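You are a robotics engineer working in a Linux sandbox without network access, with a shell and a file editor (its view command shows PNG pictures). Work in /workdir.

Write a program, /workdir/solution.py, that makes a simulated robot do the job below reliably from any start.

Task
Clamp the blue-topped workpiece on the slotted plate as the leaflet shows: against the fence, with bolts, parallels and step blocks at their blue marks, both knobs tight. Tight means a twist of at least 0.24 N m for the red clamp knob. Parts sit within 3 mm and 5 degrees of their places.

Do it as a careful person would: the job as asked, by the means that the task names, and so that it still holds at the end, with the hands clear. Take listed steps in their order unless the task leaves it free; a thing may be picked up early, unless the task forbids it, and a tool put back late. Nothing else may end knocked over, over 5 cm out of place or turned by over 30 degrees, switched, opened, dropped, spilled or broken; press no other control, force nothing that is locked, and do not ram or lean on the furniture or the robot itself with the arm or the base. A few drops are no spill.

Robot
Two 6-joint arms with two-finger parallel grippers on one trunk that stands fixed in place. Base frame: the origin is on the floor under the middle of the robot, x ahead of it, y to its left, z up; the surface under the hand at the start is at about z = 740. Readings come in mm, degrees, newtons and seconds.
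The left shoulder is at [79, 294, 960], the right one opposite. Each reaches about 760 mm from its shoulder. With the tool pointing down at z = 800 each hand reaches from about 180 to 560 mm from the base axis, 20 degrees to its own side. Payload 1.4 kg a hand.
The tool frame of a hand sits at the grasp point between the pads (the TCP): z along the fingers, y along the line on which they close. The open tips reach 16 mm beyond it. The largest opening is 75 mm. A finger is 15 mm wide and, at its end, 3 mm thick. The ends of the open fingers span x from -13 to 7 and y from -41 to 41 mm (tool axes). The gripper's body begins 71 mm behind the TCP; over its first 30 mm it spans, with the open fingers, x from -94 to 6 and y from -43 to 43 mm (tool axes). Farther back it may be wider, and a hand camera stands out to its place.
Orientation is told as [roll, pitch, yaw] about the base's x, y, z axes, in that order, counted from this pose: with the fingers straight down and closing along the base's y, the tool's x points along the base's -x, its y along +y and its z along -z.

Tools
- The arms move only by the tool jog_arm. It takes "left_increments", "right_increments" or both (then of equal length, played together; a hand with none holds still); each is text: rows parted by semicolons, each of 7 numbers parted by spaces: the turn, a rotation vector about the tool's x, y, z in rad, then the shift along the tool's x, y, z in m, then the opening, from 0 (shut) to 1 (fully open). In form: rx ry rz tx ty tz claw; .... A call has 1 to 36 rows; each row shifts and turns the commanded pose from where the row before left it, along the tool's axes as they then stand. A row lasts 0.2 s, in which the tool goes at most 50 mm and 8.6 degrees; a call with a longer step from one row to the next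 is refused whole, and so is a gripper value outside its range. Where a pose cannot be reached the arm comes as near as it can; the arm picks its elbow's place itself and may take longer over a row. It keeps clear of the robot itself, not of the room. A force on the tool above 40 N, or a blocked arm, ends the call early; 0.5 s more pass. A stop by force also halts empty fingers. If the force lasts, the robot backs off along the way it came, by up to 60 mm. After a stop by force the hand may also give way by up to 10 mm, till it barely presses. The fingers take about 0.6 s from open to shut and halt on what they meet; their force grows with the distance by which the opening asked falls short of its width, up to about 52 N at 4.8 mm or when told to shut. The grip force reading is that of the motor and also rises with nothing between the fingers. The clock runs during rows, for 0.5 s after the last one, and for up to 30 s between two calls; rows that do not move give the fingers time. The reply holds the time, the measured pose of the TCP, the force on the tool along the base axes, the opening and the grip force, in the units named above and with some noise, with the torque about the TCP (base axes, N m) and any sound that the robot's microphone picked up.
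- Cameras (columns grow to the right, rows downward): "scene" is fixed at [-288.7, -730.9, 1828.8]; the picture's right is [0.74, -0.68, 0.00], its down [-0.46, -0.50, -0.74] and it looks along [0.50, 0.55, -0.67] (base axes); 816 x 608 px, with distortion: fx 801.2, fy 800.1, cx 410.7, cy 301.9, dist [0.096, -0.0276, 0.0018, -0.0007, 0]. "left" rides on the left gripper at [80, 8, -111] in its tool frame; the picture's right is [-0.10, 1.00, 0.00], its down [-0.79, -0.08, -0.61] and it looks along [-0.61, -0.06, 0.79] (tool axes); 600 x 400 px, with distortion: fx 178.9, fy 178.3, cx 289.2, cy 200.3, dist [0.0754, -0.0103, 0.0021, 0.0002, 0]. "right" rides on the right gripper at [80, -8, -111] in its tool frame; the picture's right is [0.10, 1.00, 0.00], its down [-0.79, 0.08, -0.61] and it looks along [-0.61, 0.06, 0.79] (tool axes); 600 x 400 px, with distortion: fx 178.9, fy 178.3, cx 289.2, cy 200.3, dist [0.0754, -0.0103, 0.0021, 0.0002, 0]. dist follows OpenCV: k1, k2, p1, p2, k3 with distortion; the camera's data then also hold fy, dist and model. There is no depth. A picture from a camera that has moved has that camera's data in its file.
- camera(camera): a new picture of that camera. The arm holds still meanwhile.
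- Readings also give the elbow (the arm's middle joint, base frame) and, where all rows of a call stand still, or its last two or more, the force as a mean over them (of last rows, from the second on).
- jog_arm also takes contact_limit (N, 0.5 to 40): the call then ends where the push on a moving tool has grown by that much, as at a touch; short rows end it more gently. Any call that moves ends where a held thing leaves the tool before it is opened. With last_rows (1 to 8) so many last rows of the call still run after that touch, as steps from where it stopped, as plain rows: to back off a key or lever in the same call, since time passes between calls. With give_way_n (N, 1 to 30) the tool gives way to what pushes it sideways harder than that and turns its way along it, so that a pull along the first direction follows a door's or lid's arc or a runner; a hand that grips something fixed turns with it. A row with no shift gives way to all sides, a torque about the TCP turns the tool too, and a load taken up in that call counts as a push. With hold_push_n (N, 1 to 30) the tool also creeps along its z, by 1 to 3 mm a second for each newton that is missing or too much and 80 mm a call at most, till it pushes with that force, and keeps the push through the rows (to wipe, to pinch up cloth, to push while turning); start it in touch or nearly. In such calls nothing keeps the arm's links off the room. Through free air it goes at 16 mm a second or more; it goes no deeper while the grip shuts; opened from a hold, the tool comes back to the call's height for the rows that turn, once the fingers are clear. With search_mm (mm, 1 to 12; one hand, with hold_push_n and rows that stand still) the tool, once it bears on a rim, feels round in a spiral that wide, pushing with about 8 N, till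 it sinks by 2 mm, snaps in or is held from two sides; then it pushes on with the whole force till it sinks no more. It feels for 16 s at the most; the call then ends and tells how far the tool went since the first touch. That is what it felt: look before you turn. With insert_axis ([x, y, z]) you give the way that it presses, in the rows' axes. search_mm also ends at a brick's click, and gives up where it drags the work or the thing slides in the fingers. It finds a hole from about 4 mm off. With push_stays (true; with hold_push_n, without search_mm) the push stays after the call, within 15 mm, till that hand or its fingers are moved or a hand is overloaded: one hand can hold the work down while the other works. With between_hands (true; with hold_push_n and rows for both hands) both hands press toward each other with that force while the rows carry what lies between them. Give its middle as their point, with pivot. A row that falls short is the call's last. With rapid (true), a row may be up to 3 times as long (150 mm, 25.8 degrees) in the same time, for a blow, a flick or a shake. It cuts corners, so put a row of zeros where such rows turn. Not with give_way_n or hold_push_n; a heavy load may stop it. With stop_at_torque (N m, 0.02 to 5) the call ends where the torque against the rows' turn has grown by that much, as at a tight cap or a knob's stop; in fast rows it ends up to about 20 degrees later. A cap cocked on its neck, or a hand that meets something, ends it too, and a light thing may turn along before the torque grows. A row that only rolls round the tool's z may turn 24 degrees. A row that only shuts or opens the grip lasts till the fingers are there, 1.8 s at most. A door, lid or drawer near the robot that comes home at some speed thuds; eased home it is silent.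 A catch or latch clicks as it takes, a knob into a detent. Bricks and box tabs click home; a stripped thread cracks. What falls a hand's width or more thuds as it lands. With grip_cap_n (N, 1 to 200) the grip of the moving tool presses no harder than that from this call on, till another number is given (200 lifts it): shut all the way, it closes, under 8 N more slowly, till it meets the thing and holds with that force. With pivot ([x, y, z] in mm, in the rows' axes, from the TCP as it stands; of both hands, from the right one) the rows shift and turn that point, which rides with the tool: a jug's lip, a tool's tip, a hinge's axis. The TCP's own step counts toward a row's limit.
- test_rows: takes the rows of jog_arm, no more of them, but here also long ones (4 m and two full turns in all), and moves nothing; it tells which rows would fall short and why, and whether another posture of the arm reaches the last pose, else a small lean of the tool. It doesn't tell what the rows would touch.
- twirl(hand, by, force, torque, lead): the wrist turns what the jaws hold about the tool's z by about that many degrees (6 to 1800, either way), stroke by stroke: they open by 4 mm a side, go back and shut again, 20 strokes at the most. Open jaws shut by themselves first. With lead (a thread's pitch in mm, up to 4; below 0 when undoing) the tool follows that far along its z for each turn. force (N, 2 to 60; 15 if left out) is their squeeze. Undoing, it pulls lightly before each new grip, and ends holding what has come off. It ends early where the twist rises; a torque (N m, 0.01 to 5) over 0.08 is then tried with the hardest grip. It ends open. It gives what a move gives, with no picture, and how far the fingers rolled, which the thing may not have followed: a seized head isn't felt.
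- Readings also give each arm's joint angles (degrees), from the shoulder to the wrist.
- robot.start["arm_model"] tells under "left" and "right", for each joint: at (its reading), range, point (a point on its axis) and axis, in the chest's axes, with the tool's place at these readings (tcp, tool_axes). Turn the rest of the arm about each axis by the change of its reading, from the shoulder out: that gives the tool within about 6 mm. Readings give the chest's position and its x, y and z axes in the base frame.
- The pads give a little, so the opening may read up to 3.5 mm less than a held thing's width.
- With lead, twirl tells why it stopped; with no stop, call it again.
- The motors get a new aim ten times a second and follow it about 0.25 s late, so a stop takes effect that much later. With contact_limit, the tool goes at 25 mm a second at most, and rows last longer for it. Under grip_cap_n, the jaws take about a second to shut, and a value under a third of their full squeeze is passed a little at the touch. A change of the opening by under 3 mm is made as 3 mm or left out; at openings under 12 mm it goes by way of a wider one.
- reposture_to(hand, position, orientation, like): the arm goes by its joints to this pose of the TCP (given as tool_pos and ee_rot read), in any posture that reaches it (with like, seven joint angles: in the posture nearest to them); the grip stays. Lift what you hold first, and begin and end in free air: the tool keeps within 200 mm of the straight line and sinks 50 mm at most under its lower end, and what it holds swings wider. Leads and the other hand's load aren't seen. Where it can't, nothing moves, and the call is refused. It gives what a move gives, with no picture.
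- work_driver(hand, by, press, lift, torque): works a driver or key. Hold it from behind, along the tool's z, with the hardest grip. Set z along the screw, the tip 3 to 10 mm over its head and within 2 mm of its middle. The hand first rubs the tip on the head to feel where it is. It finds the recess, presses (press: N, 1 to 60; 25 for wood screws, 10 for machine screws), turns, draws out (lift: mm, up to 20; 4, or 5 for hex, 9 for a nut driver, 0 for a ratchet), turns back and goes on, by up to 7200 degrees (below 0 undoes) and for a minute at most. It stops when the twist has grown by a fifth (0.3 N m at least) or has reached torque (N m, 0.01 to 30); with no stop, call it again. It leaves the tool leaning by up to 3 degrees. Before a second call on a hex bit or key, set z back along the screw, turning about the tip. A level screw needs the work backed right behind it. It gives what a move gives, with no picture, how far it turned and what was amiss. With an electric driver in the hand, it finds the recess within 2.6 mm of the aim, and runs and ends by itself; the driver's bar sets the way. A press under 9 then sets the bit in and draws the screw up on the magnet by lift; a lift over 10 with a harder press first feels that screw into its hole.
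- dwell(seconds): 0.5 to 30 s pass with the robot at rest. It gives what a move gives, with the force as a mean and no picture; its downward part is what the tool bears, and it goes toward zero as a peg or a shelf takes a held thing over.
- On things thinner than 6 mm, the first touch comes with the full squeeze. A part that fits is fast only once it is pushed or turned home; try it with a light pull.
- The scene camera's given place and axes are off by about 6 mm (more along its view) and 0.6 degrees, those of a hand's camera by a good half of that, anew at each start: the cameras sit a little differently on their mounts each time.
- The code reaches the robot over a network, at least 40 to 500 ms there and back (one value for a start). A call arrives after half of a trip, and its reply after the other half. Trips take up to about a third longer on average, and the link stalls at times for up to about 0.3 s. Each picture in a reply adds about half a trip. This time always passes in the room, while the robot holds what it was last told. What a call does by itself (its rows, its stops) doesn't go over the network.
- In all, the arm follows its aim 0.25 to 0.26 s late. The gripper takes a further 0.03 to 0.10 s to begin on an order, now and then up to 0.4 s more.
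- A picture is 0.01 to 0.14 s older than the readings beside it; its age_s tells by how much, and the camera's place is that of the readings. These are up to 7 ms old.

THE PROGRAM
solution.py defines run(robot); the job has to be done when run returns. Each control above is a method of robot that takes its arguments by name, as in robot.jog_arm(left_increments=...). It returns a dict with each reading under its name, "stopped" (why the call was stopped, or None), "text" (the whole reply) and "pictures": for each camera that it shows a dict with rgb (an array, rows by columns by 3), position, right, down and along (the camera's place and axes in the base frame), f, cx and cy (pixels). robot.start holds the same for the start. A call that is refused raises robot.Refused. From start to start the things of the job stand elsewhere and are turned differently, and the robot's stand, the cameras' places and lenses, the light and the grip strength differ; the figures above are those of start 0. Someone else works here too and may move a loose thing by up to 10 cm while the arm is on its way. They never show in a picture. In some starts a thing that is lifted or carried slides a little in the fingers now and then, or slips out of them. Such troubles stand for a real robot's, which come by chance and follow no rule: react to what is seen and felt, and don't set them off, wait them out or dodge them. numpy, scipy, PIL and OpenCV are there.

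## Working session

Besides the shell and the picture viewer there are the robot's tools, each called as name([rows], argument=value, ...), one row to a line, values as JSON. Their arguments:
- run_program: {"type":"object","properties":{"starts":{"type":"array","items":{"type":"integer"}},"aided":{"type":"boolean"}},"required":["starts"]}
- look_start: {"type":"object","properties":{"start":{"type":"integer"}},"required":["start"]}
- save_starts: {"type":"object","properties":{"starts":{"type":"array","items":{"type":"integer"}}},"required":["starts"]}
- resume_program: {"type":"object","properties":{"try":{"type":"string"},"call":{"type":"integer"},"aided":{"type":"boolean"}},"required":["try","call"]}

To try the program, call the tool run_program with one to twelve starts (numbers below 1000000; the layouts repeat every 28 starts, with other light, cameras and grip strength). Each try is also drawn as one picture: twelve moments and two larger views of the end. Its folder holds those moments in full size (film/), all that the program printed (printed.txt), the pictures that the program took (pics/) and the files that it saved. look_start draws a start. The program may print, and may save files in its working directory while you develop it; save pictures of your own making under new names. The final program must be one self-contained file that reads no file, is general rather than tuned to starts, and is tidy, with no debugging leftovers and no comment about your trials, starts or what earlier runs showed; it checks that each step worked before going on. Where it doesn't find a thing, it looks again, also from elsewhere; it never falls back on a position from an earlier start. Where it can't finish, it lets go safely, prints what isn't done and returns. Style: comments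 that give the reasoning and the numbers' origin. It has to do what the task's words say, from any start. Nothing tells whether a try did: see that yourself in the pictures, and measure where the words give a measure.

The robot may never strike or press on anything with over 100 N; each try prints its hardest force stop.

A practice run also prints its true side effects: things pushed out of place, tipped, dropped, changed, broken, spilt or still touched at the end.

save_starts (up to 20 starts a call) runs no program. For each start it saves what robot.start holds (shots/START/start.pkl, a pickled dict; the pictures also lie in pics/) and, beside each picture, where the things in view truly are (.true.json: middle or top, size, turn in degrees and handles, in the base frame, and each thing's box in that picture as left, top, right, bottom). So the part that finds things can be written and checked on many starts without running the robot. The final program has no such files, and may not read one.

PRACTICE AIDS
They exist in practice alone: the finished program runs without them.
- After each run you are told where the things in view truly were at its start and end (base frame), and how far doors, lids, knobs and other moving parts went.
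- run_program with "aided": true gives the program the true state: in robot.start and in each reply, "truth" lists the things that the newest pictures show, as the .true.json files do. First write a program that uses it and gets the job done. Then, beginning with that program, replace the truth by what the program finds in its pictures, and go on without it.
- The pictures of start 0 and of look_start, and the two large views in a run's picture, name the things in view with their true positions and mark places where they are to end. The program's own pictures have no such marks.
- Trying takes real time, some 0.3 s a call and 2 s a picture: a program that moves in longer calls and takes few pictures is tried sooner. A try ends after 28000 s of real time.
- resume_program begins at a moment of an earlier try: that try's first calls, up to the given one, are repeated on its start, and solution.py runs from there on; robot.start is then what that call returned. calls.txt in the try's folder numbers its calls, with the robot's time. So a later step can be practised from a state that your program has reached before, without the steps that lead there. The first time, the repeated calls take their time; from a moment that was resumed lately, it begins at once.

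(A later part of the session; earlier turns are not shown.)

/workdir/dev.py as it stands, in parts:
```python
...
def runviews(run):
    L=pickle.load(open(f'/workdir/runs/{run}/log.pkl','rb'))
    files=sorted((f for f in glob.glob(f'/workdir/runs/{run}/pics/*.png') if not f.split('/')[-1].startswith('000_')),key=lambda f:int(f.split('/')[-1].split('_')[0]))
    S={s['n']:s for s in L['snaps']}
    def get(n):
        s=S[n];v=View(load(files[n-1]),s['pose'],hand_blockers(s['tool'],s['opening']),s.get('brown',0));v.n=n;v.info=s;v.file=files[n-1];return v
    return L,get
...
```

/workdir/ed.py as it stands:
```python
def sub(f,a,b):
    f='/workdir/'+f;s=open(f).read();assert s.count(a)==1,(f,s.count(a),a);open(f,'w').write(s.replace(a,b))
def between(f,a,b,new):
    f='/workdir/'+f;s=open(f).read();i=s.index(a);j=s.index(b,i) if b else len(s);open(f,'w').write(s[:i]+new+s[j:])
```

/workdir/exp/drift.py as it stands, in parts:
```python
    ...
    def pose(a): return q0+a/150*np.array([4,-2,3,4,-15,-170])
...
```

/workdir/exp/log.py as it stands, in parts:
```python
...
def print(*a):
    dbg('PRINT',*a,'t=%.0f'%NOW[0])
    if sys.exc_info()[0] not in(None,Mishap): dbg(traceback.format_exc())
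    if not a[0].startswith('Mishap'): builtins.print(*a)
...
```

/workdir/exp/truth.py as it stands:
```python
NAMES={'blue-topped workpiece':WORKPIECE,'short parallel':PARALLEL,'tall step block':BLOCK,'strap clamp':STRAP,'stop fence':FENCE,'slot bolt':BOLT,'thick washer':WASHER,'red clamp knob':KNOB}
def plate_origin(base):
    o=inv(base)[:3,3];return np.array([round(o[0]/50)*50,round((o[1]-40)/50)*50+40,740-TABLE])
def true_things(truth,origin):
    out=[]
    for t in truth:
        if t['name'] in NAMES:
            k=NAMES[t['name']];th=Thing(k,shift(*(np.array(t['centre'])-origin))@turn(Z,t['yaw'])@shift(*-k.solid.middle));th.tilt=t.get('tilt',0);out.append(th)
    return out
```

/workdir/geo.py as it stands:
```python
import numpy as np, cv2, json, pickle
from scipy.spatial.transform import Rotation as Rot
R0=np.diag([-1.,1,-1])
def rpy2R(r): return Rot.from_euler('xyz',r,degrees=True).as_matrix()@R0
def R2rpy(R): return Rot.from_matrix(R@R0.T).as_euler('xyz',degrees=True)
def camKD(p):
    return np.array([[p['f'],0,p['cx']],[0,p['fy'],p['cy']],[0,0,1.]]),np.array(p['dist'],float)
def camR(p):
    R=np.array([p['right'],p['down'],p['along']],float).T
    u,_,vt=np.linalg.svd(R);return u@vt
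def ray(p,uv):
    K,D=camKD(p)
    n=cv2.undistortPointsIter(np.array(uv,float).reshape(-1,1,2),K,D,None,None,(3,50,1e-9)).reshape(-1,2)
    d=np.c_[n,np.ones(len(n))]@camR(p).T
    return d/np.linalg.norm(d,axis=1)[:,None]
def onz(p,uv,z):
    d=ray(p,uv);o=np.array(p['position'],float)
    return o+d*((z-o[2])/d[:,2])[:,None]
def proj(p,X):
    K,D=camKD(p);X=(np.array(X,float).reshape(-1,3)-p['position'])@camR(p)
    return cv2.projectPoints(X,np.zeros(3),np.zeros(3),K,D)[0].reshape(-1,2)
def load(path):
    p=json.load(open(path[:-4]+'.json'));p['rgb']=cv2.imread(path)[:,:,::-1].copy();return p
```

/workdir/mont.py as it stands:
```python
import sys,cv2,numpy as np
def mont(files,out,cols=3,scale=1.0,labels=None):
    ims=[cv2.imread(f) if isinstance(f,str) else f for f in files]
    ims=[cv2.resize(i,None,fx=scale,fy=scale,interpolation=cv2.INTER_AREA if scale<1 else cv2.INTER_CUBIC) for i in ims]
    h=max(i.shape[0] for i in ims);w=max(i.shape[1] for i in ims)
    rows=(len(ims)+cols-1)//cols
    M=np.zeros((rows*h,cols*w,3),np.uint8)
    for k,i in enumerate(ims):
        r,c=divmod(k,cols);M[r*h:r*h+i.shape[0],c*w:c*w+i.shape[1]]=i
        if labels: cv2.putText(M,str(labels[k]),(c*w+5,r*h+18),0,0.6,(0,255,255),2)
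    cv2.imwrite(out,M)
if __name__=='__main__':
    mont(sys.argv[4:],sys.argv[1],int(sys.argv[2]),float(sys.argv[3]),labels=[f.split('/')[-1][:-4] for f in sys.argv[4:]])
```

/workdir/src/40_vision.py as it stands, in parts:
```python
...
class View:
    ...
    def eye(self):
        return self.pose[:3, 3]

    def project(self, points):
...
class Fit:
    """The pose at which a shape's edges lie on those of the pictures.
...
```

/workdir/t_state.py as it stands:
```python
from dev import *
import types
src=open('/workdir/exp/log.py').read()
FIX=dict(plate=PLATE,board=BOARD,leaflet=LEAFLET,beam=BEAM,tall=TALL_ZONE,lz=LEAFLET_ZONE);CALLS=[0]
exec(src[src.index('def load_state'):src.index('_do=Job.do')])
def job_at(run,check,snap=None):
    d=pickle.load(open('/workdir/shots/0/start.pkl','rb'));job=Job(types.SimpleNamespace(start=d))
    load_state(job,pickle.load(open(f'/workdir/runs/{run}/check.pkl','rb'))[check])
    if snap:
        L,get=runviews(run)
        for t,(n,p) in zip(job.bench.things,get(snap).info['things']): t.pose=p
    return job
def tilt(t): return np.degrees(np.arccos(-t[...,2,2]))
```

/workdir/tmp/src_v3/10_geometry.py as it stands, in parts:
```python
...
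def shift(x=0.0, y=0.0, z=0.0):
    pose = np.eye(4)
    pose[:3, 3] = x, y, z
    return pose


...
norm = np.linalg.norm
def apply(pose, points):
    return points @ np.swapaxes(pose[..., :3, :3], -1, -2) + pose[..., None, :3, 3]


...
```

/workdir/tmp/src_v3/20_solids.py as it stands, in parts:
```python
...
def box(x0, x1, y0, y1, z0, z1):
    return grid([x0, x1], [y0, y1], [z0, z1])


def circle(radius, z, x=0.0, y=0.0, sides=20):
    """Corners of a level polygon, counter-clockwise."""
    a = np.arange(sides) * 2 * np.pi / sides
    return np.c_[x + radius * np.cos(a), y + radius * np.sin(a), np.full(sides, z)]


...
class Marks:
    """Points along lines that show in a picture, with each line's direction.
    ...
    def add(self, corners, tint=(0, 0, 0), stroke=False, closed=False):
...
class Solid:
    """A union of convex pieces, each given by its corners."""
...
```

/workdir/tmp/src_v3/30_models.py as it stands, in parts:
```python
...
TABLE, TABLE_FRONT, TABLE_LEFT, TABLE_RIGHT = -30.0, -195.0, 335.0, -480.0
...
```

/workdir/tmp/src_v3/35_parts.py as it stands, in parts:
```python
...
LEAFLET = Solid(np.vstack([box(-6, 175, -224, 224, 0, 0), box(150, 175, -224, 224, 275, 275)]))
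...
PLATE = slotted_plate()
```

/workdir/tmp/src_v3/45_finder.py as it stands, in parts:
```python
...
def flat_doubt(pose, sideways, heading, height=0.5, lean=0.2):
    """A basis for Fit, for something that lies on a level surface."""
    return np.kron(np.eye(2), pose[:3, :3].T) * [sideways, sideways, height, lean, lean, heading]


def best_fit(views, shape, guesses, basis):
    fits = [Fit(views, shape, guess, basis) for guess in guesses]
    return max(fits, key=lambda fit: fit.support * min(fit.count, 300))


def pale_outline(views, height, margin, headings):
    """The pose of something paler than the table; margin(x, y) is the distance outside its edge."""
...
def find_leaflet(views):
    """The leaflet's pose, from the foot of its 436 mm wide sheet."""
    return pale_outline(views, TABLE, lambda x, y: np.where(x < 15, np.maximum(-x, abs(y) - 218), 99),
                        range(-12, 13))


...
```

```bash
cd /workdir; export OMP_NUM_THREADS=1; grep -n -A14 "^def over\|^def mont\|^def zoom\|^def runviews" dev.py | head -90; cat shots/4/pics/*scene*.true.json 2>/dev/null | python -c "
import json,sys
d=json.load(sys.stdin)
for t in (d if isinstance(d,list) else d.get('things',d)): print(t)
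" | grep -i "leaf\|block\|plate\|sheet\|stand" | cut -c1-300
```

```text
21:def runviews(run):
22-    L=pickle.load(open(f'/workdir/runs/{run}/log.pkl','rb'))
23-    files=sorted((f for f in glob.glob(f'/workdir/runs/{run}/pics/*.png') if not f.split('/')[-1].startswith('000_')),key=lambda f:int(f.split('/')[-1].split('_')[0]))
24-    S={s['n']:s for s in L['snaps']}
25-    def get(n):
26-        s=S[n];v=View(load(files[n-1]),s['pose'],hand_blockers(s['tool'],s['opening']),s.get('brown',0));v.n=n;v.info=s;v.file=files[n-1];return v
27-    return L,get
28:def zoom(v,p,half,out=400,up=True):
29-    """virtual upright pinhole view centred on world point p, covering +-half mm"""
30-    z=unit(p-v.eye);x=unit(np.cross(z,[0,0,1.]));y=np.cross(z,x);g=(np.arange(out)-out/2+.5)/out*2*half
31-    P=p+g[None,:,None]*x+g[:,None,None]*y
32-    im=cv2.remap(v.rgb,v.project(P).astype('f4'),None,cv2.INTER_CUBIC).clip(0,255)
33-    def to(Q):
34-        d=Q-v.eye;d=d/(d@z)[:,None]*((p-v.eye)@z);return np.c_[d@x,d@y]/(2*half)*out+out/2-.5
35-    return (255*(im/255)**.75).astype('u1')[:,:,::-1].copy(),to
36:def over(v,p,half,items,out=400,others=()):
37-    im,to=zoom(v,p,half,out)
38-    for shape,pose in items:
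39-        rows,o=shape.edges(apply(inv(pose),v.eye[None])[0]);P=apply(pose,rows[:,:3]);s=v.sees(P,others)
40-        for x,k in zip(to(P[s]),o[s]): cv2.circle(im,tuple(int(a*16) for a in x),14,(0,255,0) if k else (0,255,255),-1,cv2.LINE_AA,4)
41-    return im
42-def plane(v,o,ex,ey,rx,ry,k=10,tick=5):
43-    """rectify onto the plane o+a*ex+b*ey (b up), with ticks"""
44-    a=np.arange(rx[0],rx[1],1/k)+.5/k;b=np.arange(ry[1],ry[0],-1/k)-.5/k
45-    P=np.array(o,float)+a[None,:,None]*np.array(ex,float)+b[:,None,None]*np.array(ey,float)
46-    im=cv2.remap(v.rgb,v.project(P).astype('f4'),None,cv2.INTER_CUBIC).clip(0,255)
47-    im=(255*(im/255)**.6).astype('u1')[:,:,::-1].copy()
48-    for x in np.arange(np.ceil(rx[0]/tick)*tick,rx[1],tick):
49-        for y in np.arange(np.ceil(ry[0]/tick)*tick,ry[1],tick):
50-            c=(int((x-rx[0])*k),int((ry[1]-y)*k));cv2.drawMarker(im,c,(0,255,255) if x and y else (0,0,255),cv2.MARKER_CROSS,5,1)
{'name': 'tall step block', 'centre': [518.0, 260.0, 762.0], 'size': [45.0, 25.0, 45.0], 'yaw': 134.0, 'tilt': 0, 'foot_top_z': [740.0, 785.0], 'box': [291, 375, 315, 413]}
{'name': 'tall step block', 'centre': [701.0, 373.0, 762.0], 'size': [45.0, 25.0, 45.0], 'yaw': -20.0, 'tilt': 0, 'foot_top_z': [740.0, 785.0], 'box': [105, 371, 145, 420]}
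```

```bash
cd /workdir; export OMP_NUM_THREADS=1; cat > t_452b.py <<'E'
from t_state import *
job=job_at('063_start452','located');b=job.bench
L,get=runviews('063_start452')
ims=[]
for n in (44,49,50,51,52,53):
    v=get(n);im=(255*(v.rgb.clip(0,255)/255)**.7).astype('u1')[:,:,::-1].copy()
    P=apply(b.fixtures[LEAFLET],np.array([[0,218,0],[158,218,275],[175,218,0],[0,218,0],[0,100,0]],float))
    Q=np.vstack([np.linspace(a,c,25) for a,c in zip(P,P[1:])])
    for x in v.project(Q):
        if np.isfinite(x).all() and abs(x).max()<2000: cv2.circle(im,tuple(int(a) for a in x),1,(0,255,0),-1)
    ims.append(im)
cv2.imwrite('tmp/a.png',np.vstack([np.hstack(ims[i:i+2]) for i in (0,2,4)]))
E
python t_452b.py
```

```text
(no output)
```

View /workdir/tmp/a.png

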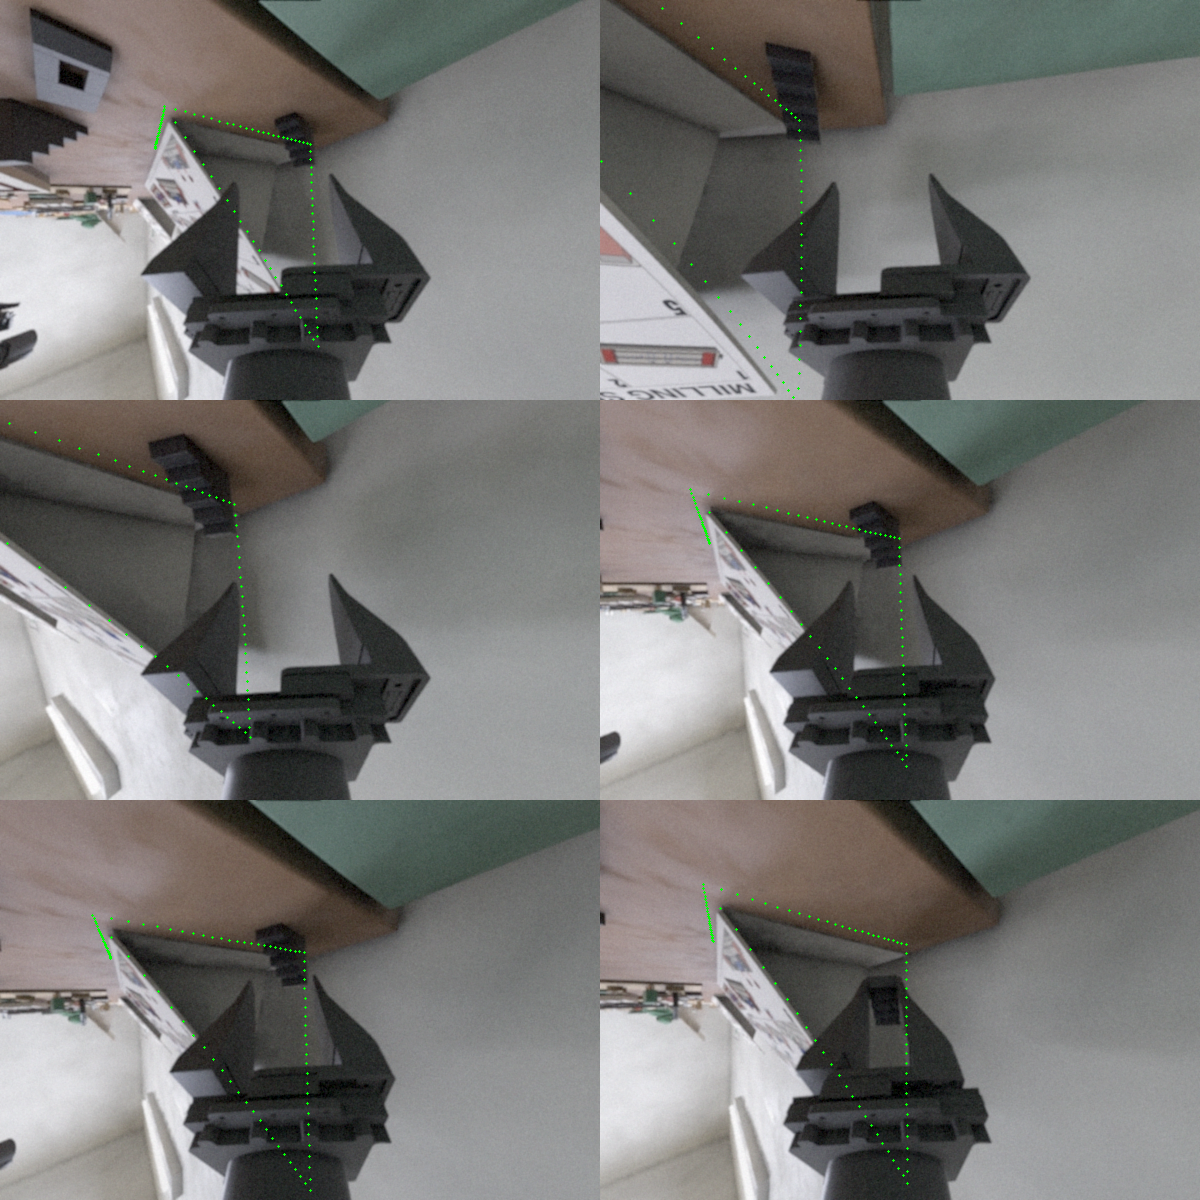

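```bash
cd /workdir; export OMP_NUM_THREADS=1; sed -n 1,84p src/45_finder.py; sed -n 1,62p src/75_scout.py; sed -n 255,285p src/35_parts.py
```

```text
# ---------------------------------------------------------------- finding things

def level_grid(x, y, cell, height):
    x, y = np.meshgrid(np.arange(*x, cell), np.arange(*y, cell), indexing="ij")
    return np.stack([x, y, np.full(x.shape, height)], -1).astype(float)


def mosaic(views, points, paint, others=()):
    """Mean paint at a sheet of points, the nearer views weighing more, and the total weight."""
    total, weight = np.zeros((2,) + points.shape[:2], np.float32)
    for view in views:
        distance = norm(points - view.eye, axis=-1)
        near = distance[::2, ::2] < 480  # every other cell will do for what is hidden
        near[near] = view.sees(points[::2, ::2][near], others)
        near = cv2.resize(np.uint8(near), distance.shape[::-1], interpolation=cv2.INTER_NEAREST)
        share = near * (200 / distance) ** 2
        total += share * view.painted(points, paint)
        weight += share
    return total / np.maximum(weight, 1e-6), weight


def pattern_poses(image, points, pattern, headings):
    """For each heading the pose where a flat pattern(x, y) best fits the image; best first."""
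    cell = points[1, 0, 0] - points[0, 0, 0]
    sheet = level_grid((-240, 241), (-240, 241), cell, 0)
    found = []
    for heading in headings:
        x, y, _ = np.moveaxis(apply(turn(Z, -heading), sheet), -1, 0)
        match = cv2.filter2D(image, -1, pattern(x, y).astype(np.float32),
                             borderType=cv2.BORDER_CONSTANT)
        best = np.unravel_index(match.argmax(), match.shape)
        found.append((match[best], shift(*points[best]) @ turn(Z, heading)))
    return [pose for _, pose in sorted(found, key=lambda item: -item[0])]


def plate_guesses(view):
    """Likely poses of the plate, from its pattern of red slots and pockets in a bright frame."""
    def pattern(x, y):
        x, y = abs(x), abs(y)
        sunk = (y > LAND_END) | (x < SLOT_HALF) | (abs(x - SLOT_PITCH) < SLOT_HALF)
        return (2.5 * (sunk & (x < RIM_X) & (y < RIM_Y))
                - ((x < RIM_X + RIM_WIDTH) & (y < RIM_Y + RIM_WIDTH)))

    points = level_grid((-260, 300), (-400, 400), 2.5, 0)
    vivid, weight = mosaic([view], points, lambda red, blue, light: abs(red))
    vivid = np.where(weight > 0, vivid - np.median(vivid[weight > 0]), 0).clip(-0.3, 0.3)
    return pattern_poses(vivid, points, pattern, range(-24, 25, 4))[:4]


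def table_brown(views):
    """The table's colour in a camera, from the strip that runs round the plate."""
    points = level_grid((-160, 190), (-200, 300), 8, TABLE).reshape(-1, 3)
    colours = [view.colours(view.project(points[view.sees(points, [(PLATE, np.eye(4))])])[None])[0]
               for view in views]
    return np.median(log_colour(np.vstack(colours)), 0)


def flat_doubt(pose, sideways, heading, height=0.5, lean=0.2):
    """A basis for Fit, for something that lies on a level surface."""
    return np.kron(np.eye(2), pose[:3, :3].T) * [sideways, sideways, height, lean, lean, heading]


def best_fit(views, shape, guesses, basis):
    fits = [Fit(views, shape, guess, basis) for guess in guesses]
    return max(fits, key=lambda fit: fit.support * min(fit.count, 300))


def pale_outline(views, height, margin, headings):
    """The pose of something paler than the table; margin(x, y) is the distance outside its edge."""
    def pattern(x, y):
        distance = margin(x, y)
        return -np.sign(distance) * (abs(distance) < 9)

    points = level_grid((TABLE_FRONT, 300), (TABLE_RIGHT, TABLE_LEFT), 3, height)
    light, weight = mosaic(views, points, lambda red, blue, light: light, [(PLATE, np.eye(4))])
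    seen = (weight > 0).astype(np.float32)
    around = cv2.GaussianBlur(light, (0, 0), 4) / (cv2.GaussianBlur(seen, (0, 0), 4) + 1e-6)
    # Clipping lets a long faint edge count for more than a short glaring one.
    return pattern_poses(seen * (light - around).clip(-0.08, 0.08), points, pattern, headings)[0]


def find_board(views):


# ---------------------------------------------------------------- finding the parts

def in_slot(kind, pose):
    """Whether a bolt's head is under the lips of the middle slot."""
    return (kind is BOLT and pose is not None and pose[Z, Z] > 0.95
            and (abs(pose[:3, 3] - [0, 0, SLOT_FLOOR]) < [8, LAND_END + 10, 6]).all())


def in_plate(kind, pose):
    """Whether a part would reach into the plate's metal, even if it was sighted 3 mm too low.
    Then what has been seen are the plate's own edges."""
    depth = PLATE.distance(apply(raised(pose, 3), kind.skin))
    return (depth < -2).mean() > 0.1 and not in_slot(kind, pose)


class Scout:
    """Finds the parts and keeps track of them."""

    # Table points that together show each arm's half of the bench; more for a second round.
    TOURS = [{1: [(-140, 40), (-130, 230), (0, 280), (185, 265), (140, 70)],
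              -1: [(-140, -120), (-140, -310), (-20, -280), (110, -290), (100, -170)]},
             {1: [(-120, 140), (-60, 320), (60, 200), (100, 320), (230, 290), (120, 0)],
              -1: [(-120, -30), (-80, -220), (-100, -400), (30, -390), (30, -210), (190, -330),
                   (130, -90)]}]
    # True parts score 1.0 to 1.7 from close by and a little less from afar; chance gives up to 0.8.
    LIKELY, SURE, CLEAR = 0.65, 0.9, 1.1

    def __init__(self, rig):
        self.rig, self.bench = rig, rig.bench
        self.latest = None  # the last view that was taken of the plate

    def tour(self, arm, number):
        return [view for x, y in self.TOURS[number % 2][arm.side]
                for view in self.rig.look(arm, (x, y, TABLE), 230, radius=90)]

    def survey(self):
        """Calibrate the arms and find the fixtures and the parts."""
        bench, views = self.bench, []
        for arm in self.rig.arms:
            self.rig.calibrate(arm)
            views += self.tour(arm, 0)
        bench.fixtures[LEAFLET] = find_leaflet(views)
        del bench.zones[LEAFLET_ZONE]
        board = find_board(views)
        if board.support > 0.3:
            bench.fixtures[BOARD] = board.pose
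        # What is found masks its place for the rest, so the clearest sightings go first. Before
        # all come the bolts, whose shiny ends look like other parts lying behind them.
        self.assign(views, bench.missing(BOLT), self.SURE)
        self.assign(views, bench.missing(), self.CLEAR)
        self.assign(views, bench.missing(), self.LIKELY)
        if bench.missing():
            views += self.tour(self.rig.arms[1], 1) + self.tour(self.rig.arms[0], 1)
            self.assign(views, bench.missing(), self.LIKELY)
        bench.chart(views)
        del bench.zones[TALL_ZONE]
        bench.begun = True

    def sightings(self, views, kind, centre, half, spots, but, expected=()):
        """Sightings round a point, scored also by where they lie; `but` are the things sought."""
    return Solid(*pieces)


def slotted_plate():
    half = [box(-70, 70, RIM_Y, 142, SLOT_FLOOR, 0), box(RIM_X, 70, -RIM_Y, RIM_Y, SLOT_FLOOR, 0),
            box(SLOT_HALF, RIM_X, -LAND_END, LAND_END, SLOT_FLOOR, 0),
            box(-17, 17, 142, 172, TABLE, -10)]  # the last is the tab that holds it to the table
    return Solid(box(-70, 70, -142, 142, TABLE, SLOT_FLOOR),
                 *[piece for original in half for piece in apply(turns(2), original)])


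BOARD = kit_board()
BOARD_PLACES = {BOLT: [shift(110, y, 8) @ turn(Z, 90) for y in (34, -34)],
                WASHER: [shift(-40, y, 17) for y in (34, -34)]}
# The leaflet leans back by 30 degrees on a wedge; it is given 6 mm to spare.
LEAFLET = Solid(np.vstack([box(-6, 175, -224, 224, 0, 0), box(150, 175, -224, 224, 275, 275)]))
# Until the bench is surveyed, the hands keep out of the room in which the leaflet may stand,
# and above the bolts, which are the tallest parts.
LEAFLET_ZONE = Solid(LEAFLET.corners * [1, 1.3, 1] + [175, -20, TABLE])
TALL_ZONE = Solid(box(TABLE_FRONT, 330, TABLE_RIGHT, TABLE_LEFT, TABLE, TABLE + 86))
BEAM = Solid(box(-150, 165, -445, 445, 778, 863))  # it carries the arms; base frame
PLATE = slotted_plate()
```

```bash
cd /workdir; cat src/40_vision.py | sed -n 1,330p
```

```text
# ---------------------------------------------------------------- pictures and edge fitting

def sample(image, pixels):
    return cv2.remap(image, pixels.astype(np.float32), None, cv2.INTER_LINEAR,
                     borderMode=cv2.BORDER_REPLICATE)


class View:
    """A picture with its camera's pose and the solids (with poses) that may block its sight."""

    def __init__(self, picture, pose, blockers=(), brown=0, locked=False):
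        self.rgb = picture["rgb"].astype(np.float32)
        self.brown = brown  # the table's log_colour for this camera
        self.focal = np.array([picture["f"], picture["fy"]])
        self.centre = np.array([picture["cx"], picture["cy"]])
        self.distortion = np.array(picture["dist"], float)
        self.pose = pose
        self.blockers = list(blockers)
        self.locked = locked  # whether its pose has been measured on the plate

    @property
    def eye(self):
        return self.pose[:3, 3]

    def project(self, points):
        local = (points - self.eye) @ self.pose[:3, :3]
        x, y = np.moveaxis(local[..., :2] / np.maximum(local[..., 2:], 1e-3), -1, 0)
        k1, k2, p1, p2, _ = self.distortion
        # The lens polynomial folds back far outside the picture, so it is cut off there.
        r2 = np.minimum(x * x + y * y, 5)
        gain = 1 + k1 * r2 + k2 * r2 * r2
        bent = [x * gain + 2 * p1 * x * y + p2 * (r2 + 2 * x * x),
                y * gain + 2 * p2 * x * y + p1 * (r2 + 2 * y * y)]
        pixels = np.stack(bent, -1) * self.focal + self.centre
        return np.where((r2 < 5)[..., None], pixels, -999.0)

    def colours(self, pixels):
        """Colours at a two-dimensional array of pixel positions."""
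        return sample(self.rgb, pixels)

    def shade(self):
        """How much darker than usual the table is round each pixel, over a few parts' width.

        The sides of black parts mirror the table's hue, so the brighter pixels count most.
        """
        red, blue, light = np.moveaxis(log_colour(self.rgb) - self.brown, -1, 0)
        table = 1.0 * (np.hypot(red, blue) < 0.12)
        power, share = (cv2.blur(image, (91, 91)) + 0.005
                        for image in (table * np.exp(4 * light.clip(max=0.3)), table))
        return np.maximum(-np.log(power / share) / 4 - 0.1, 0)

    def painted(self, points, paint):
        pixels = self.project(points)
        red, blue, light = np.moveaxis(log_colour(self.colours(pixels)) - self.brown, -1, 0)
        if paint in (black, not_table):  # in a wide shadow the table itself would pass for these
            light += sample(self.shade, pixels)
        return paint(red, blue, light).astype(np.float32)

    def frames(self, pixels):
        return ((pixels > 4) & (pixels < np.array(self.rgb.shape[1::-1]) - 5)).all(-1)

    def sees(self, points, others=()):
        """Which points lie inside the picture with nothing in front of them."""
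        seen = self.frames(self.project(points))
        rays = unit(points - self.eye)
        for solid, pose in self.blockers + list(others):
            middle = apply(pose, solid.middle[None])[0] - self.eye
            close = seen & (middle @ middle - (rays @ middle) ** 2 < solid.radius ** 2)
            if close.any():
                back = inv(pose)
                seen[close] = ~solid.hides(apply(back, points[close]), apply(back, self.eye[None])[0])
        return seen


class Profiles:
    """Edge strength across each visible edge point of a shape, within `reach` pixels."""

    STEP = 0.5

    def __init__(self, views, shape, pose, reach, others):
        self.offsets = np.arange(-reach, reach + 0.01, self.STEP)
        parts = [(np.zeros((0, len(self.offsets))), np.zeros((0, 6)), np.zeros(0, bool))]
        parts += filter(None, (self.sample(view, shape, pose, others) for view in views))
        self.strength, self.slope, self.outline = (np.concatenate(p) for p in zip(*parts))

    def sample(self, view, shape, pose, others):
        rows, outline = shape.edges(apply(inv(pose), view.eye[None])[0])
        points = apply(pose, rows[:, :3])
        seen = view.sees(points, others)
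        rows, outline, points = rows[seen], outline[seen], points[seen]
        if not len(rows):
            return None
        pixels = view.project(points)
        tangent = unit(view.project(points + 0.1 * rows[:, 3:6] @ pose[:3, :3].T) - pixels)
        normal = tangent[:, ::-1] * [-1, 1]
        moved = [view.project(apply(pose @ twist(e), rows[:, :3])) for e in np.eye(6) * 0.01]
        slope = ((np.array(moved) - pixels) * normal).sum(-1).T / 0.01
        wider = np.arange(-4, len(self.offsets) + 4) * self.STEP + self.offsets[0]
        line = pixels[:, None] + normal[:, None] * wider[:, None]
        c = sum(view.colours(line + aside * tangent[:, None]) for aside in (-0.9, 0, 0.9)) / 3
        step = (c[:, 2:-6] + c[:, 3:-5] - c[:, 5:-3] - c[:, 6:-2]) / 2
        ridge = 2 * c[:, 4:-4] - c[:, :-8] - c[:, 8:]
        tint, stroke = rows[:, None, 6:9], rows[:, 9, None, None] > 0
        tinted = (np.where(stroke, ridge, step) * tint).sum(-1)
        strength = np.where(tint.any(-1), tinted, norm(step, axis=-1) / 1.5)
        # Whatever a typical place along the profiles shows is grain, not edge.
        strength = np.maximum(strength - np.percentile(abs(strength), 40), 0)
        return strength, slope, outline

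    def best_step(self, basis, mean, rng):
        """The step (in units of `basis`) that lays the most edge points on edges.

        Random guesses, drawn ever closer round the best ones, avoid the nearest wrong edge.
        """
        some = rng.permutation(len(self.slope))[:250]
        score = self.strength[some] / (self.strength[some] + 15)
        slope, spread = self.slope[some] @ basis / self.STEP, np.eye(basis.shape[1])
        centre, count = mean.copy(), len(self.offsets)
        for blur in (3.0, 2.0, 1.2, 0.7):
            soft = cv2.GaussianBlur(score, (0, 1), blur)
            guesses = centre + rng.standard_normal((1200, len(mean))) @ spread
            guesses[0] = 0
            at = (guesses @ slope.T + count / 2).astype(int).clip(0, count - 1)
            value = soft[np.arange(len(some)), at].mean(1) - 0.003 * ((guesses - mean) ** 2).sum(1)
            elite = guesses[np.argsort(-value)[:25]]
            centre = elite[:8].mean(0)
            spread = np.linalg.cholesky(np.cov(elite.T) + 1e-6 * np.eye(len(mean))).T
        return centre

    def peaks(self):
        """For each point the offset of the best edge near it, and a weight from 0 to 1."""
        s = self.strength
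        crest = (s[:, 1:-1] >= s[:, :-2]) & (s[:, 1:-1] > s[:, 2:])
        merit = crest * np.sqrt(s[:, 1:-1]) * np.exp(-0.25 * self.offsets[1:-1] ** 2)
        best, rows = merit.argmax(1) + 1, np.arange(len(s))
        before, top, after = (s[rows, best + k] for k in (-1, 0, 1))
        within = 0.5 * (before - after) / np.minimum(before - 2 * top + after, -1e-3)
        weight = crest[rows, best - 1] * ((top - 3) / 15).clip(0, 1)
        return self.offsets[best] + self.STEP * within.clip(-1, 1), weight


class Fit:
    """The pose at which a shape's edges lie on those of the pictures.

    The columns of `basis` are the one-sigma twists by which the guess may be off. `support` is
    the share of the outline that found an edge, `count` the number of outline points in sight,
    `merit` the number of all points that found one and `information` the inverse covariance.
    """

    EDGE_NOISE = 0.8  # px; far above the scatter of a point, as neighbours err together

    def __init__(self, views, shape, guess, basis, others=()):
        self.pose, self.support, self.count, self.merit = guess, 0.0, 0, 0.0
        self.information = np.zeros((6, 6))
        step = np.zeros(basis.shape[1])
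        rng = np.random.default_rng(0)
        found = Profiles(views, shape, guess, 2, others)
        if len(found.slope) < 8:
            return
        reach = np.percentile(norm(found.slope @ basis, axis=1), 80)
        while reach > 1.0:
            found = Profiles(views, shape, self.pose, min(round(2.5 * reach) + 2, 40), others)
            if len(found.slope) < 8:
                return
            share = reach / np.percentile(norm(found.slope @ basis, axis=1), 80)
            step += share * found.best_step(basis * share, np.zeros(len(step)), rng)
            self.pose, reach = guess @ twist(basis @ step), reach / 3
        for _ in range(3):
            found = Profiles(views, shape, self.pose, 3, others)
            if len(found.slope) < 8:
                return
            offset, weight = found.peaks()
            slope, change = found.slope @ basis, np.zeros(len(step))
            for scale in (1.5, 1.0, 0.6, 0.5):
                trust = weight / (1 + ((offset - slope @ change) / scale) ** 2) ** 2
                weighted = slope.T * trust / self.EDGE_NOISE ** 2
                change = np.linalg.solve(weighted @ slope + np.eye(len(step)),
                                         weighted @ offset - step)
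            step += change
            self.pose = guess @ twist(basis @ step)
        hit = np.sqrt(weight) * np.exp(-((offset - slope @ change) / 0.8) ** 2)
        self.count, self.merit = int(found.outline.sum()), hit.sum()
        self.support = hit[found.outline].sum() / max(self.count, 8)
        self.information = (found.slope.T * trust) @ found.slope / self.EDGE_NOISE ** 2
```

```bash
cd /workdir; export OMP_NUM_THREADS=1; ls runs/*/log.pkl | wc -l; ls runs/*/log.pkl | tail -30 | tr '\n' ' '; sed -n 1,80p src/20_solids.py; cat > t_452c.py <<'E'
from t_state import *
job=job_at('063_start452','located');b=job.bench
L,get=runviews('063_start452')
ims=[]
P0=b.fixtures[LEAFLET]
for n in (9,10,11,12,13,22,23,24,25,26):
    v=get(n);im=(255*(v.rgb.clip(0,255)/255)**.9).astype('u1')[:,:,::-1].copy()
    P=apply(P0,np.array([[0,218,0],[158,218,275],[158,-218,275],[0,-218,0],[0,218,0]],float))
    Q=np.vstack([np.linspace(a,c,25) for a,c in zip(P,P[1:])])
    for x in v.project(Q):
        if np.isfinite(x).all() and abs(x).max()<2000: cv2.circle(im,tuple(int(a) for a in x),1,(0,255,0),-1)
    ims.append(im)
cv2.imwrite('tmp/a.png',np.vstack([np.hstack([ims[i],ims[j]]) for i,j in ((2,3),(4,7),(8,9))]))
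E
python t_452c.py
```

```text
216
runs/052_start356/log.pkl runs/052_start359/log.pkl runs/052_start361/log.pkl runs/052_start362/log.pkl runs/053_start364/log.pkl runs/053_start365/log.pkl runs/053_start368/log.pkl runs/053_start369/log.pkl runs/053_start371/log.pkl runs/053_start372/log.pkl runs/053_start374/log.pkl runs/053_start375/log.pkl runs/053_start377/log.pkl runs/053_start378/log.pkl runs/053_start379/log.pkl runs/053_start383/log.pkl runs/055_start407/log.pkl runs/055_start409/log.pkl runs/056_start385/log.pkl runs/056_start386/log.pkl runs/056_start388/log.pkl runs/056_start391/log.pkl runs/056_start392/log.pkl runs/056_start393/log.pkl runs/056_start394/log.pkl runs/056_start395/log.pkl runs/057_start392/log.pkl runs/059_start419/log.pkl runs/061_start424/log.pkl runs/063_start452/log.pkl 

# ---------------------------------------------------------------- shapes

def box(x0, x1, y0, y1, z0, z1):
    return grid([x0, x1], [y0, y1], [z0, z1])


def circle(radius, z, x=0.0, y=0.0, sides=20):
    """Corners of a level polygon, counter-clockwise."""
    a = np.arange(sides) * 2 * np.pi / sides
    return np.c_[x + radius * np.cos(a), y + radius * np.sin(a), np.full(sides, z)]


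def rod(radius, z0, z1, x=0.0, y=0.0, sides=20):
    return np.vstack([circle(radius, z, x, y, sides) for z in (z0, z1)])


def along(a, b, spacing):
    """Evenly spread points between a and b, without the ends."""
    count = max(1, round(norm(b - a) / spacing))
    return a + (b - a) * (np.arange(count)[:, None] + 0.5) / count


class Marks:
    """Points along lines that show in a picture, with each line's direction.

    `tint` is the colour by which the left side of a line outshines its right side (zero: any
    difference will do); where `stroke` is set, it is that of a drawn line over its ground.
    """

    def __init__(self, spacing=3.0):
        self.spacing = spacing
        self.rows = np.zeros((0, 10))

    def add(self, corners, tint=(0, 0, 0), stroke=False, closed=False):
        corners = np.array(corners, float)
        corners = np.pad(corners, ((0, 0), (0, 3 - corners.shape[1])))
        ends = np.roll(corners, -1, 0) if closed else corners[1:]
        for a, b in zip(corners, ends):
            rows = [[*point, *unit(b - a), *tint, stroke] for point in along(a, b, self.spacing)]
            self.rows = np.vstack([self.rows, rows])
        return self

    def edges(self, eye):
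        return self.rows, np.ones(len(self.rows), bool)


class Solid:
    """A union of convex pieces, each given by its corners."""

    def __init__(self, *pieces, marks=None):
        self.pieces = pieces
        self.corners = np.vstack(pieces)
        self.middle = (self.corners.min(0) + self.corners.max(0)) / 2
        self.radius = norm(self.corners - self.middle, axis=1).max()
        self.marks = (marks or Marks()).rows
        hulls = [ConvexHull(piece) for piece in pieces]
        faces = [np.unique(hull.equations.round(5), axis=0) for hull in hulls]
        most = max(len(f) for f in faces)
        self.planes = np.array([np.resize(f, (most, 4)) for f in faces])
        self.creases = self.exposed_creases(hulls)

    def exposed_creases(self, hulls):
        """Rows of point, direction and both face normals, for creases on the union's outside."""
        rows = []
        for hull in hulls:
            for i, neighbours in enumerate(hull.neighbors):
                for j in neighbours[neighbours > i]:
                    n1, n2 = hull.equations[[i, j], :3]
                    if n1 @ n2 < 0.999:
                        a, b = hull.points[np.intersect1d(*hull.simplices[[i, j]])]
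                        rows += [[*p, *unit(b - a), *n1, *n2] for p in along(a, b, 2.0)]
        rows = np.array(rows)
        points, n1, n2 = rows[:, :3], rows[:, 6:9], rows[:, 9:]
        exposed = [self.distance(points + 0.3 * unit(a - b) + 0.1 * a) > 0.02
                   for a, b in ((n1, n2), (n2, n1))]
        return rows[exposed[0] & exposed[1]]

    def lowest(self, pose):
```

View /workdir/tmp/a.png

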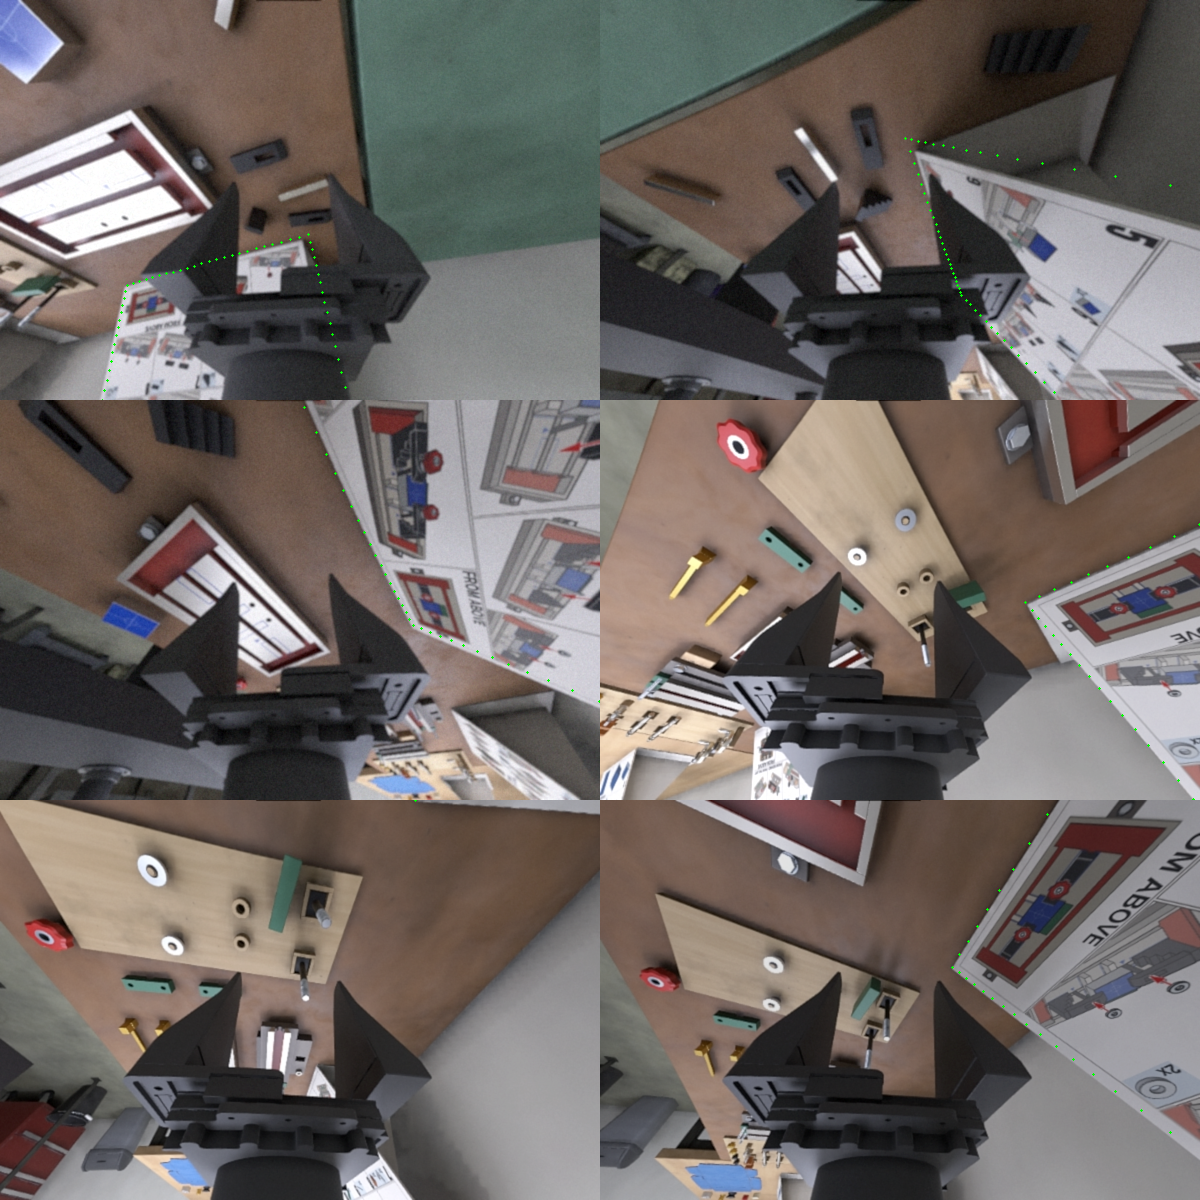

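```bash
cd /workdir; export OMP_NUM_THREADS=1; cat > t_leaf.py <<'E'
from dev import *
import sys,time
def sheet(w,sides=(1,-1),foot=True):
    m=Marks(4.0)
    if foot: m.add([(0,-w,1),(0,w,1)])
    for s in sides: m.add([(0,s*w,1),(100,s*w,174)])
    return m
for run in sys.argv[1:]:
    L,get=runviews(run)
    ns=[s['n'] for s in L['snaps'] if s['n']<=26]
    # tour views: those after calibration
    views=[get(n) for n in ns if n in (9,10,11,12,13,22,23,24,25,26)]
    t0=time.time()
    P0=find_leaflet(views);t1=time.time()
    out=[]
    for s in (1,-1):
        f=Fit(views,sheet(214,(s,)),P0,flat_doubt(P0,6,1.5,0.3,0.5),[(PLATE,np.eye(4))])
        out.append((apply(f.pose,np.array([[0,s*214,0.]]))[0],f))
    print(run,P0[:2,3].round(0),'yaw %.1f'%np.degrees(np.arctan2(P0[1,0],P0[0,0])),*[(c.round(1),'s%.2f n%d yaw%.1f'%(f.support,f.count,np.degrees(np.arctan2(f.pose[1,0],f.pose[0,0])))) for c,f in out],'width %.1f'%norm(out[0][0]-out[1][0]),'%.1f %.1f'%(t1-t0,time.time()-t1))
E
python t_leaf.py 063_start452 061_start424 059_start419 056_start385 056_start386 056_start388 056_start391 056_start392 056_start393 056_start394 056_start395 055_start407 055_start409
```

```text
063_start452 [198.  24.] yaw 2.0 (array([193.4, 227.3, -28.4]), 's0.57 n448 yaw1.4') (array([ 202.3, -194.1,  -26.2]), 's0.63 n520 yaw0.8') width 421.6 0.1 0.1
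061_start424 [201.  18.] yaw 2.0 (array([194.6, 227.4, -25.8]), 's0.70 n505 yaw1.5') (array([ 205.3, -192.5,  -29.7]), 's0.65 n537 yaw1.4') width 420.1 0.1 0.1
059_start419 [201.  -9.] yaw -1.0 (array([199.9, 210.6, -26.3]), 's0.61 n534 yaw0.5') (array([ 200.1, -211.1,  -26.5]), 's0.61 n491 yaw-0.8') width 421.7 0.1 0.1
056_start385 [207.   6.] yaw -1.0 (array([202.4, 210.7, -27.4]), 's0.88 n433 yaw1.0') (array([ 198.8, -209.5,  -25.4]), 's0.83 n464 yaw-2.0') width 420.2 0.1 0.1
056_start386 [189. -93.] yaw 3.0 (array([177.1, 123.6, -25.5]), 's0.66 n450 yaw3.1') (array([ 199.5, -295.5,  -31.5]), 's0.60 n514 yaw3.0') width 419.8 0.1 0.1
056_start388 [159. -33.] yaw -4.0 (array([174.2, 176.9, -27.1]), 's0.63 n438 yaw-4.5') (array([ 140.1, -243.7,  -26.8]), 's0.62 n478 yaw-5.4') width 422.0 0.1 0.2
056_start391 [201.  -6.] yaw -1.0 (array([200.2, 210.6, -26.2]), 's0.70 n558 yaw0.4') (array([ 201.8, -212.1,  -28.8]), 's0.64 n506 yaw0.1') width 422.7 0.1 0.1
056_start392 [189.  36.] yaw -1.0 (array([194.9, 243.3, -27.8]), 's0.57 n470 yaw-1.5') (array([ 183.7, -177.4,  -28.5]), 's0.60 n440 yaw-1.6') width 420.8 0.1 0.1
056_start393 [201. -78.] yaw -1.0 (array([198.9, 138.8, -26.5]), 's0.80 n620 yaw0.4') (array([ 199.4, -283.2,  -27.3]), 's0.73 n474 yaw-0.7') width 422.0 0.1 0.1
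056_start394 [204. -39.] yaw 1.0 (array([205.6, 166.3, -29.8]), 's0.54 n660 yaw-0.1') (array([ 204.7, -251.4,  -29.7]), 's0.61 n578 yaw-0.1') width 417.7 0.2 0.2
056_start395 [198. -69.] yaw -1.0 (array([199.2, 147.2, -26.7]), 's0.68 n532 yaw-0.7') (array([ 193.4, -274.3,  -30.3]), 's0.61 n483 yaw-0.8') width 421.5 0.1 0.1
055_start407 [186.  -9.] yaw -1.0 (array([185.8, 211.5, -27.2]), 's0.56 n374 yaw-0.1') (array([ 183. , -209.8,  -28.4]), 's0.59 n434 yaw-0.9') width 421.4 0.2 0.1
055_start409 [201.  -9.] yaw -1.0 (array([200.7, 210.7, -27.3]), 's0.62 n521 yaw0.2') (array([ 200.6, -210.5,  -27.1]), 's0.63 n662 yaw-0.2') width 421.1 0.1 0.2
```

```bash
cd /workdir; export OMP_NUM_THREADS=1; python - <<'E'
from ed import *
sub('src/35_parts.py','''# The leaflet leans back by 30 degrees on a wedge; it is given 6 mm to spare.
LEAFLET = Solid(np.vstack([box(-6, 175, -224, 224, 0, 0), box(150, 175, -224, 224, 275, 275)]))
''','''# The leaflet is an A3 sheet that leans back by 30 degrees on a stand; it is given 7 mm to spare.
SHEET = Marks(4.0).add([(100, -210, 176), (0, -210, 3), (0, 210, 3), (100, 210, 176)])
LEAFLET = Solid(np.vstack([box(-8, 175, -217, 217, 0, 0), box(150, 175, -217, 217, 275, 275)]))
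''')
sub('src/35_parts.py','LEAFLET.corners * [1, 1.3, 1] + [175, -20, TABLE]','LEAFLET.corners * [1, 1.34, 1] + [176, -20, TABLE]')
sub('src/45_finder.py','''    """The leaflet's pose, from the foot of its 436 mm wide sheet."""
    return pale_outline(views, TABLE, lambda x, y: np.where(x < 15, np.maximum(-x, abs(y) - 218), 99),
                        range(-12, 13))
''','''    """The leaflet's pose. Its foot gives it to about 8 mm, the sheet's sides then to about 2."""
    foot = pale_outline(views, TABLE, lambda x, y: np.where(x < 15, np.maximum(-x, abs(y) - 218), 99),
                        range(-12, 13))
    return best_fit(views, SHEET, foot @ shift(y=np.array([0, -8, 8])), flat_doubt(foot, 4, 1, 0, 0)).pose
''')
E
grep -n -A12 "^def shift" src/10_geometry.py; python build.py exp/truth.py exp/log.py; cat > t_leaf2.py <<'E'
from dev import *
import sys,time,collections
R=collections.defaultdict(list)
runs=sorted(p.split('/')[-2] for p in glob.glob('/workdir/runs/*/log.pkl') if int(p.split('/')[-2][:3])>=44)
print(len(runs))
for run in runs:
    try:
        L,get=runviews(run)
        views=[get(n) for n in (9,10,11,12,13,22,23,24,25,26)]
    except Exception as e: continue
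    P=find_leaflet(views);f=Fit(views,SHEET,P,flat_doubt(P,.3,.1,0,0))
    R[int(run.split('start')[1])%28].append('%s(%.0f %.0f %.1f s%.2f)'%(run.split('start')[1],*P[:2,3],np.degrees(np.arctan2(P[1,0],P[0,0])),f.support))
for k in sorted(R): print(k,*R[k])
E
time python t_leaf2.py
```

```text
24:def shift(x=0.0, y=0.0, z=0.0):
25-    pose = np.eye(4)
26-    pose[:3, 3] = x, y, z
27-    return pose
28-
29-
30-def turn(axis, degrees):
31-    """Rotation about a coordinate axis; an array of angles gives an array of poses."""
32-    a = np.radians(degrees)
33-    pose = np.zeros(np.shape(a) + (4, 4)) + np.eye(4)
34-    i, j = (axis + 1) % 3, (axis + 2) % 3
35-    pose[..., i, i] = pose[..., j, j] = np.cos(a)
36-    pose[..., j, i], pose[..., i, j] = np.sin(a), -np.sin(a)
85Traceback (most recent call last):
  File "/workdir/t_leaf2.py", line 11, in <module>
    P=find_leaflet(views);f=Fit(views,SHEET,P,flat_doubt(P,.3,.1,0,0))
  File "src", line 921, in find_leaflet
  File "src", line 26, in shift
ValueError: setting an array element with a sequence. The requested array would exceed the maximum number of dimension of 1.

real	0m0.882s
user	0m0.795s
sys	0m0.072s
```

```bash
cd /workdir; export OMP_NUM_THREADS=1; python - <<'E'
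from ed import *
sub('src/45_finder.py','foot @ shift(y=np.array([0, -8, 8]))','[foot @ shift(y=y) for y in (0, -8, 8)]')
E
python build.py exp/truth.py exp/log.py; time python t_leaf2.py
```

```text
85
0 196(189 33 -1.5 s0.56) 364(189 33 -1.6 s0.60) 392(189 33 -1.6 s0.60) 392(177 -7 -1.7 s0.17)
1 197(200 -73 -0.1 s0.55) 365(199 -72 -0.0 s0.65) 393(200 -72 -0.0 s0.66)
2 198(201 -0 0.1 s0.63) 338(203 -31 -0.1 s0.46) 394(203 -40 0.1 s0.48)
3 143(196 -63 -0.8 s0.60) 199(195 -63 -1.0 s0.72) 339(196 -64 -1.2 s0.59) 395(195 -64 -1.1 s0.68)
4 172(199 17 1.3 s0.65) 368(201 16 1.2 s0.54) 424(200 17 1.3 s0.61) 452(198 16 1.1 s0.48)
5 201(201 0 -0.1 s0.45) 369(202 1 -0.2 s0.58)
6 146(188 -49 -0.6 s0.54) 174(189 -50 -0.3 s0.62) 342(190 -57 -0.7 s0.61)
7 203(191 -27 -0.3 s0.58) 371(190 -26 -0.6 s0.66)
8 204(201 3 -0.5 s0.61) 372(201 2 -0.4 s0.63)
9 121(104 18 -1.7 s0.17) 149(198 10 -2.1 s0.54) 177(196 1 -1.8 s0.56) 233(197 10 -1.6 s0.59) 261(196 8 -1.9 s0.66) 289(197 8 -1.5 s0.62) 317(197 8 -1.8 s0.57) 345(197 8 -1.5 s0.60)
10 206(191 -8 2.0 s0.67) 374(193 -9 1.9 s0.56)
11 375(186 -5 -1.2 s0.54)
12 152(196 -12 -0.7 s0.60) 180(196 -13 -0.5 s0.60) 348(197 -13 -0.7 s0.53)
13 209(202 0 -0.0 s0.63) 377(201 0 0.1 s0.57)
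14 378(202 1 -0.2 s0.64)
15 379(184 -0 -0.1 s0.71) 407(185 0 -0.4 s0.57)
16 156(180 -0 -0.1 s0.67) 184(179 -1 0.0 s0.58) 352(179 -0 0.3 s0.65)
17 213(201 -0 0.1 s0.63) 409(201 -0 -0.1 s0.61)
18 158(202 1 -0.4 s0.61) 186(202 0 0.1 s0.59) 354(202 1 -0.4 s0.64)
19 159(201 1 -0.1 s0.64) 215(201 1 -0.0 s0.70) 243(201 -0 0.2 s0.50) 271(201 -1 0.1 s0.55) 299(201 -0 0.2 s0.57) 327(201 -0 0.1 s0.64) 355(201 -0 0.1 s0.55) 383(201 -0 0.1 s0.53)
20 160(188 8 0.8 s0.67) 188(189 8 0.6 s0.72) 188(122 101 -1.7 s0.09) 356(188 -1 0.9 s0.65)
21 189(203 0 -0.1 s0.69) 385(203 1 -0.2 s0.70)
22 386(188 -87 2.6 s0.63)
23 163(202 0 -0.3 s0.63) 163(202 1 -0.1 s0.63) 359(202 0 -0.1 s0.65)
24 164(157 -34 -4.6 s0.53) 164(158 -34 -4.6 s0.64) 388(157 -34 -4.6 s0.58)
25 165(203 -9 0.0 s0.41) 193(202 -7 0.3 s0.45) 361(202 -10 0.2 s0.43)
26 110(181 13 -0.9 s0.58) 194(181 14 -1.3 s0.57) 362(181 13 -1.3 s0.62)
27 223(201 1 -0.0 s0.66) 391(201 -0 0.1 s0.58) 419(201 -0 -0.1 s0.59)
real	0m40.718s
user	0m39.794s
sys	0m0.454s
```

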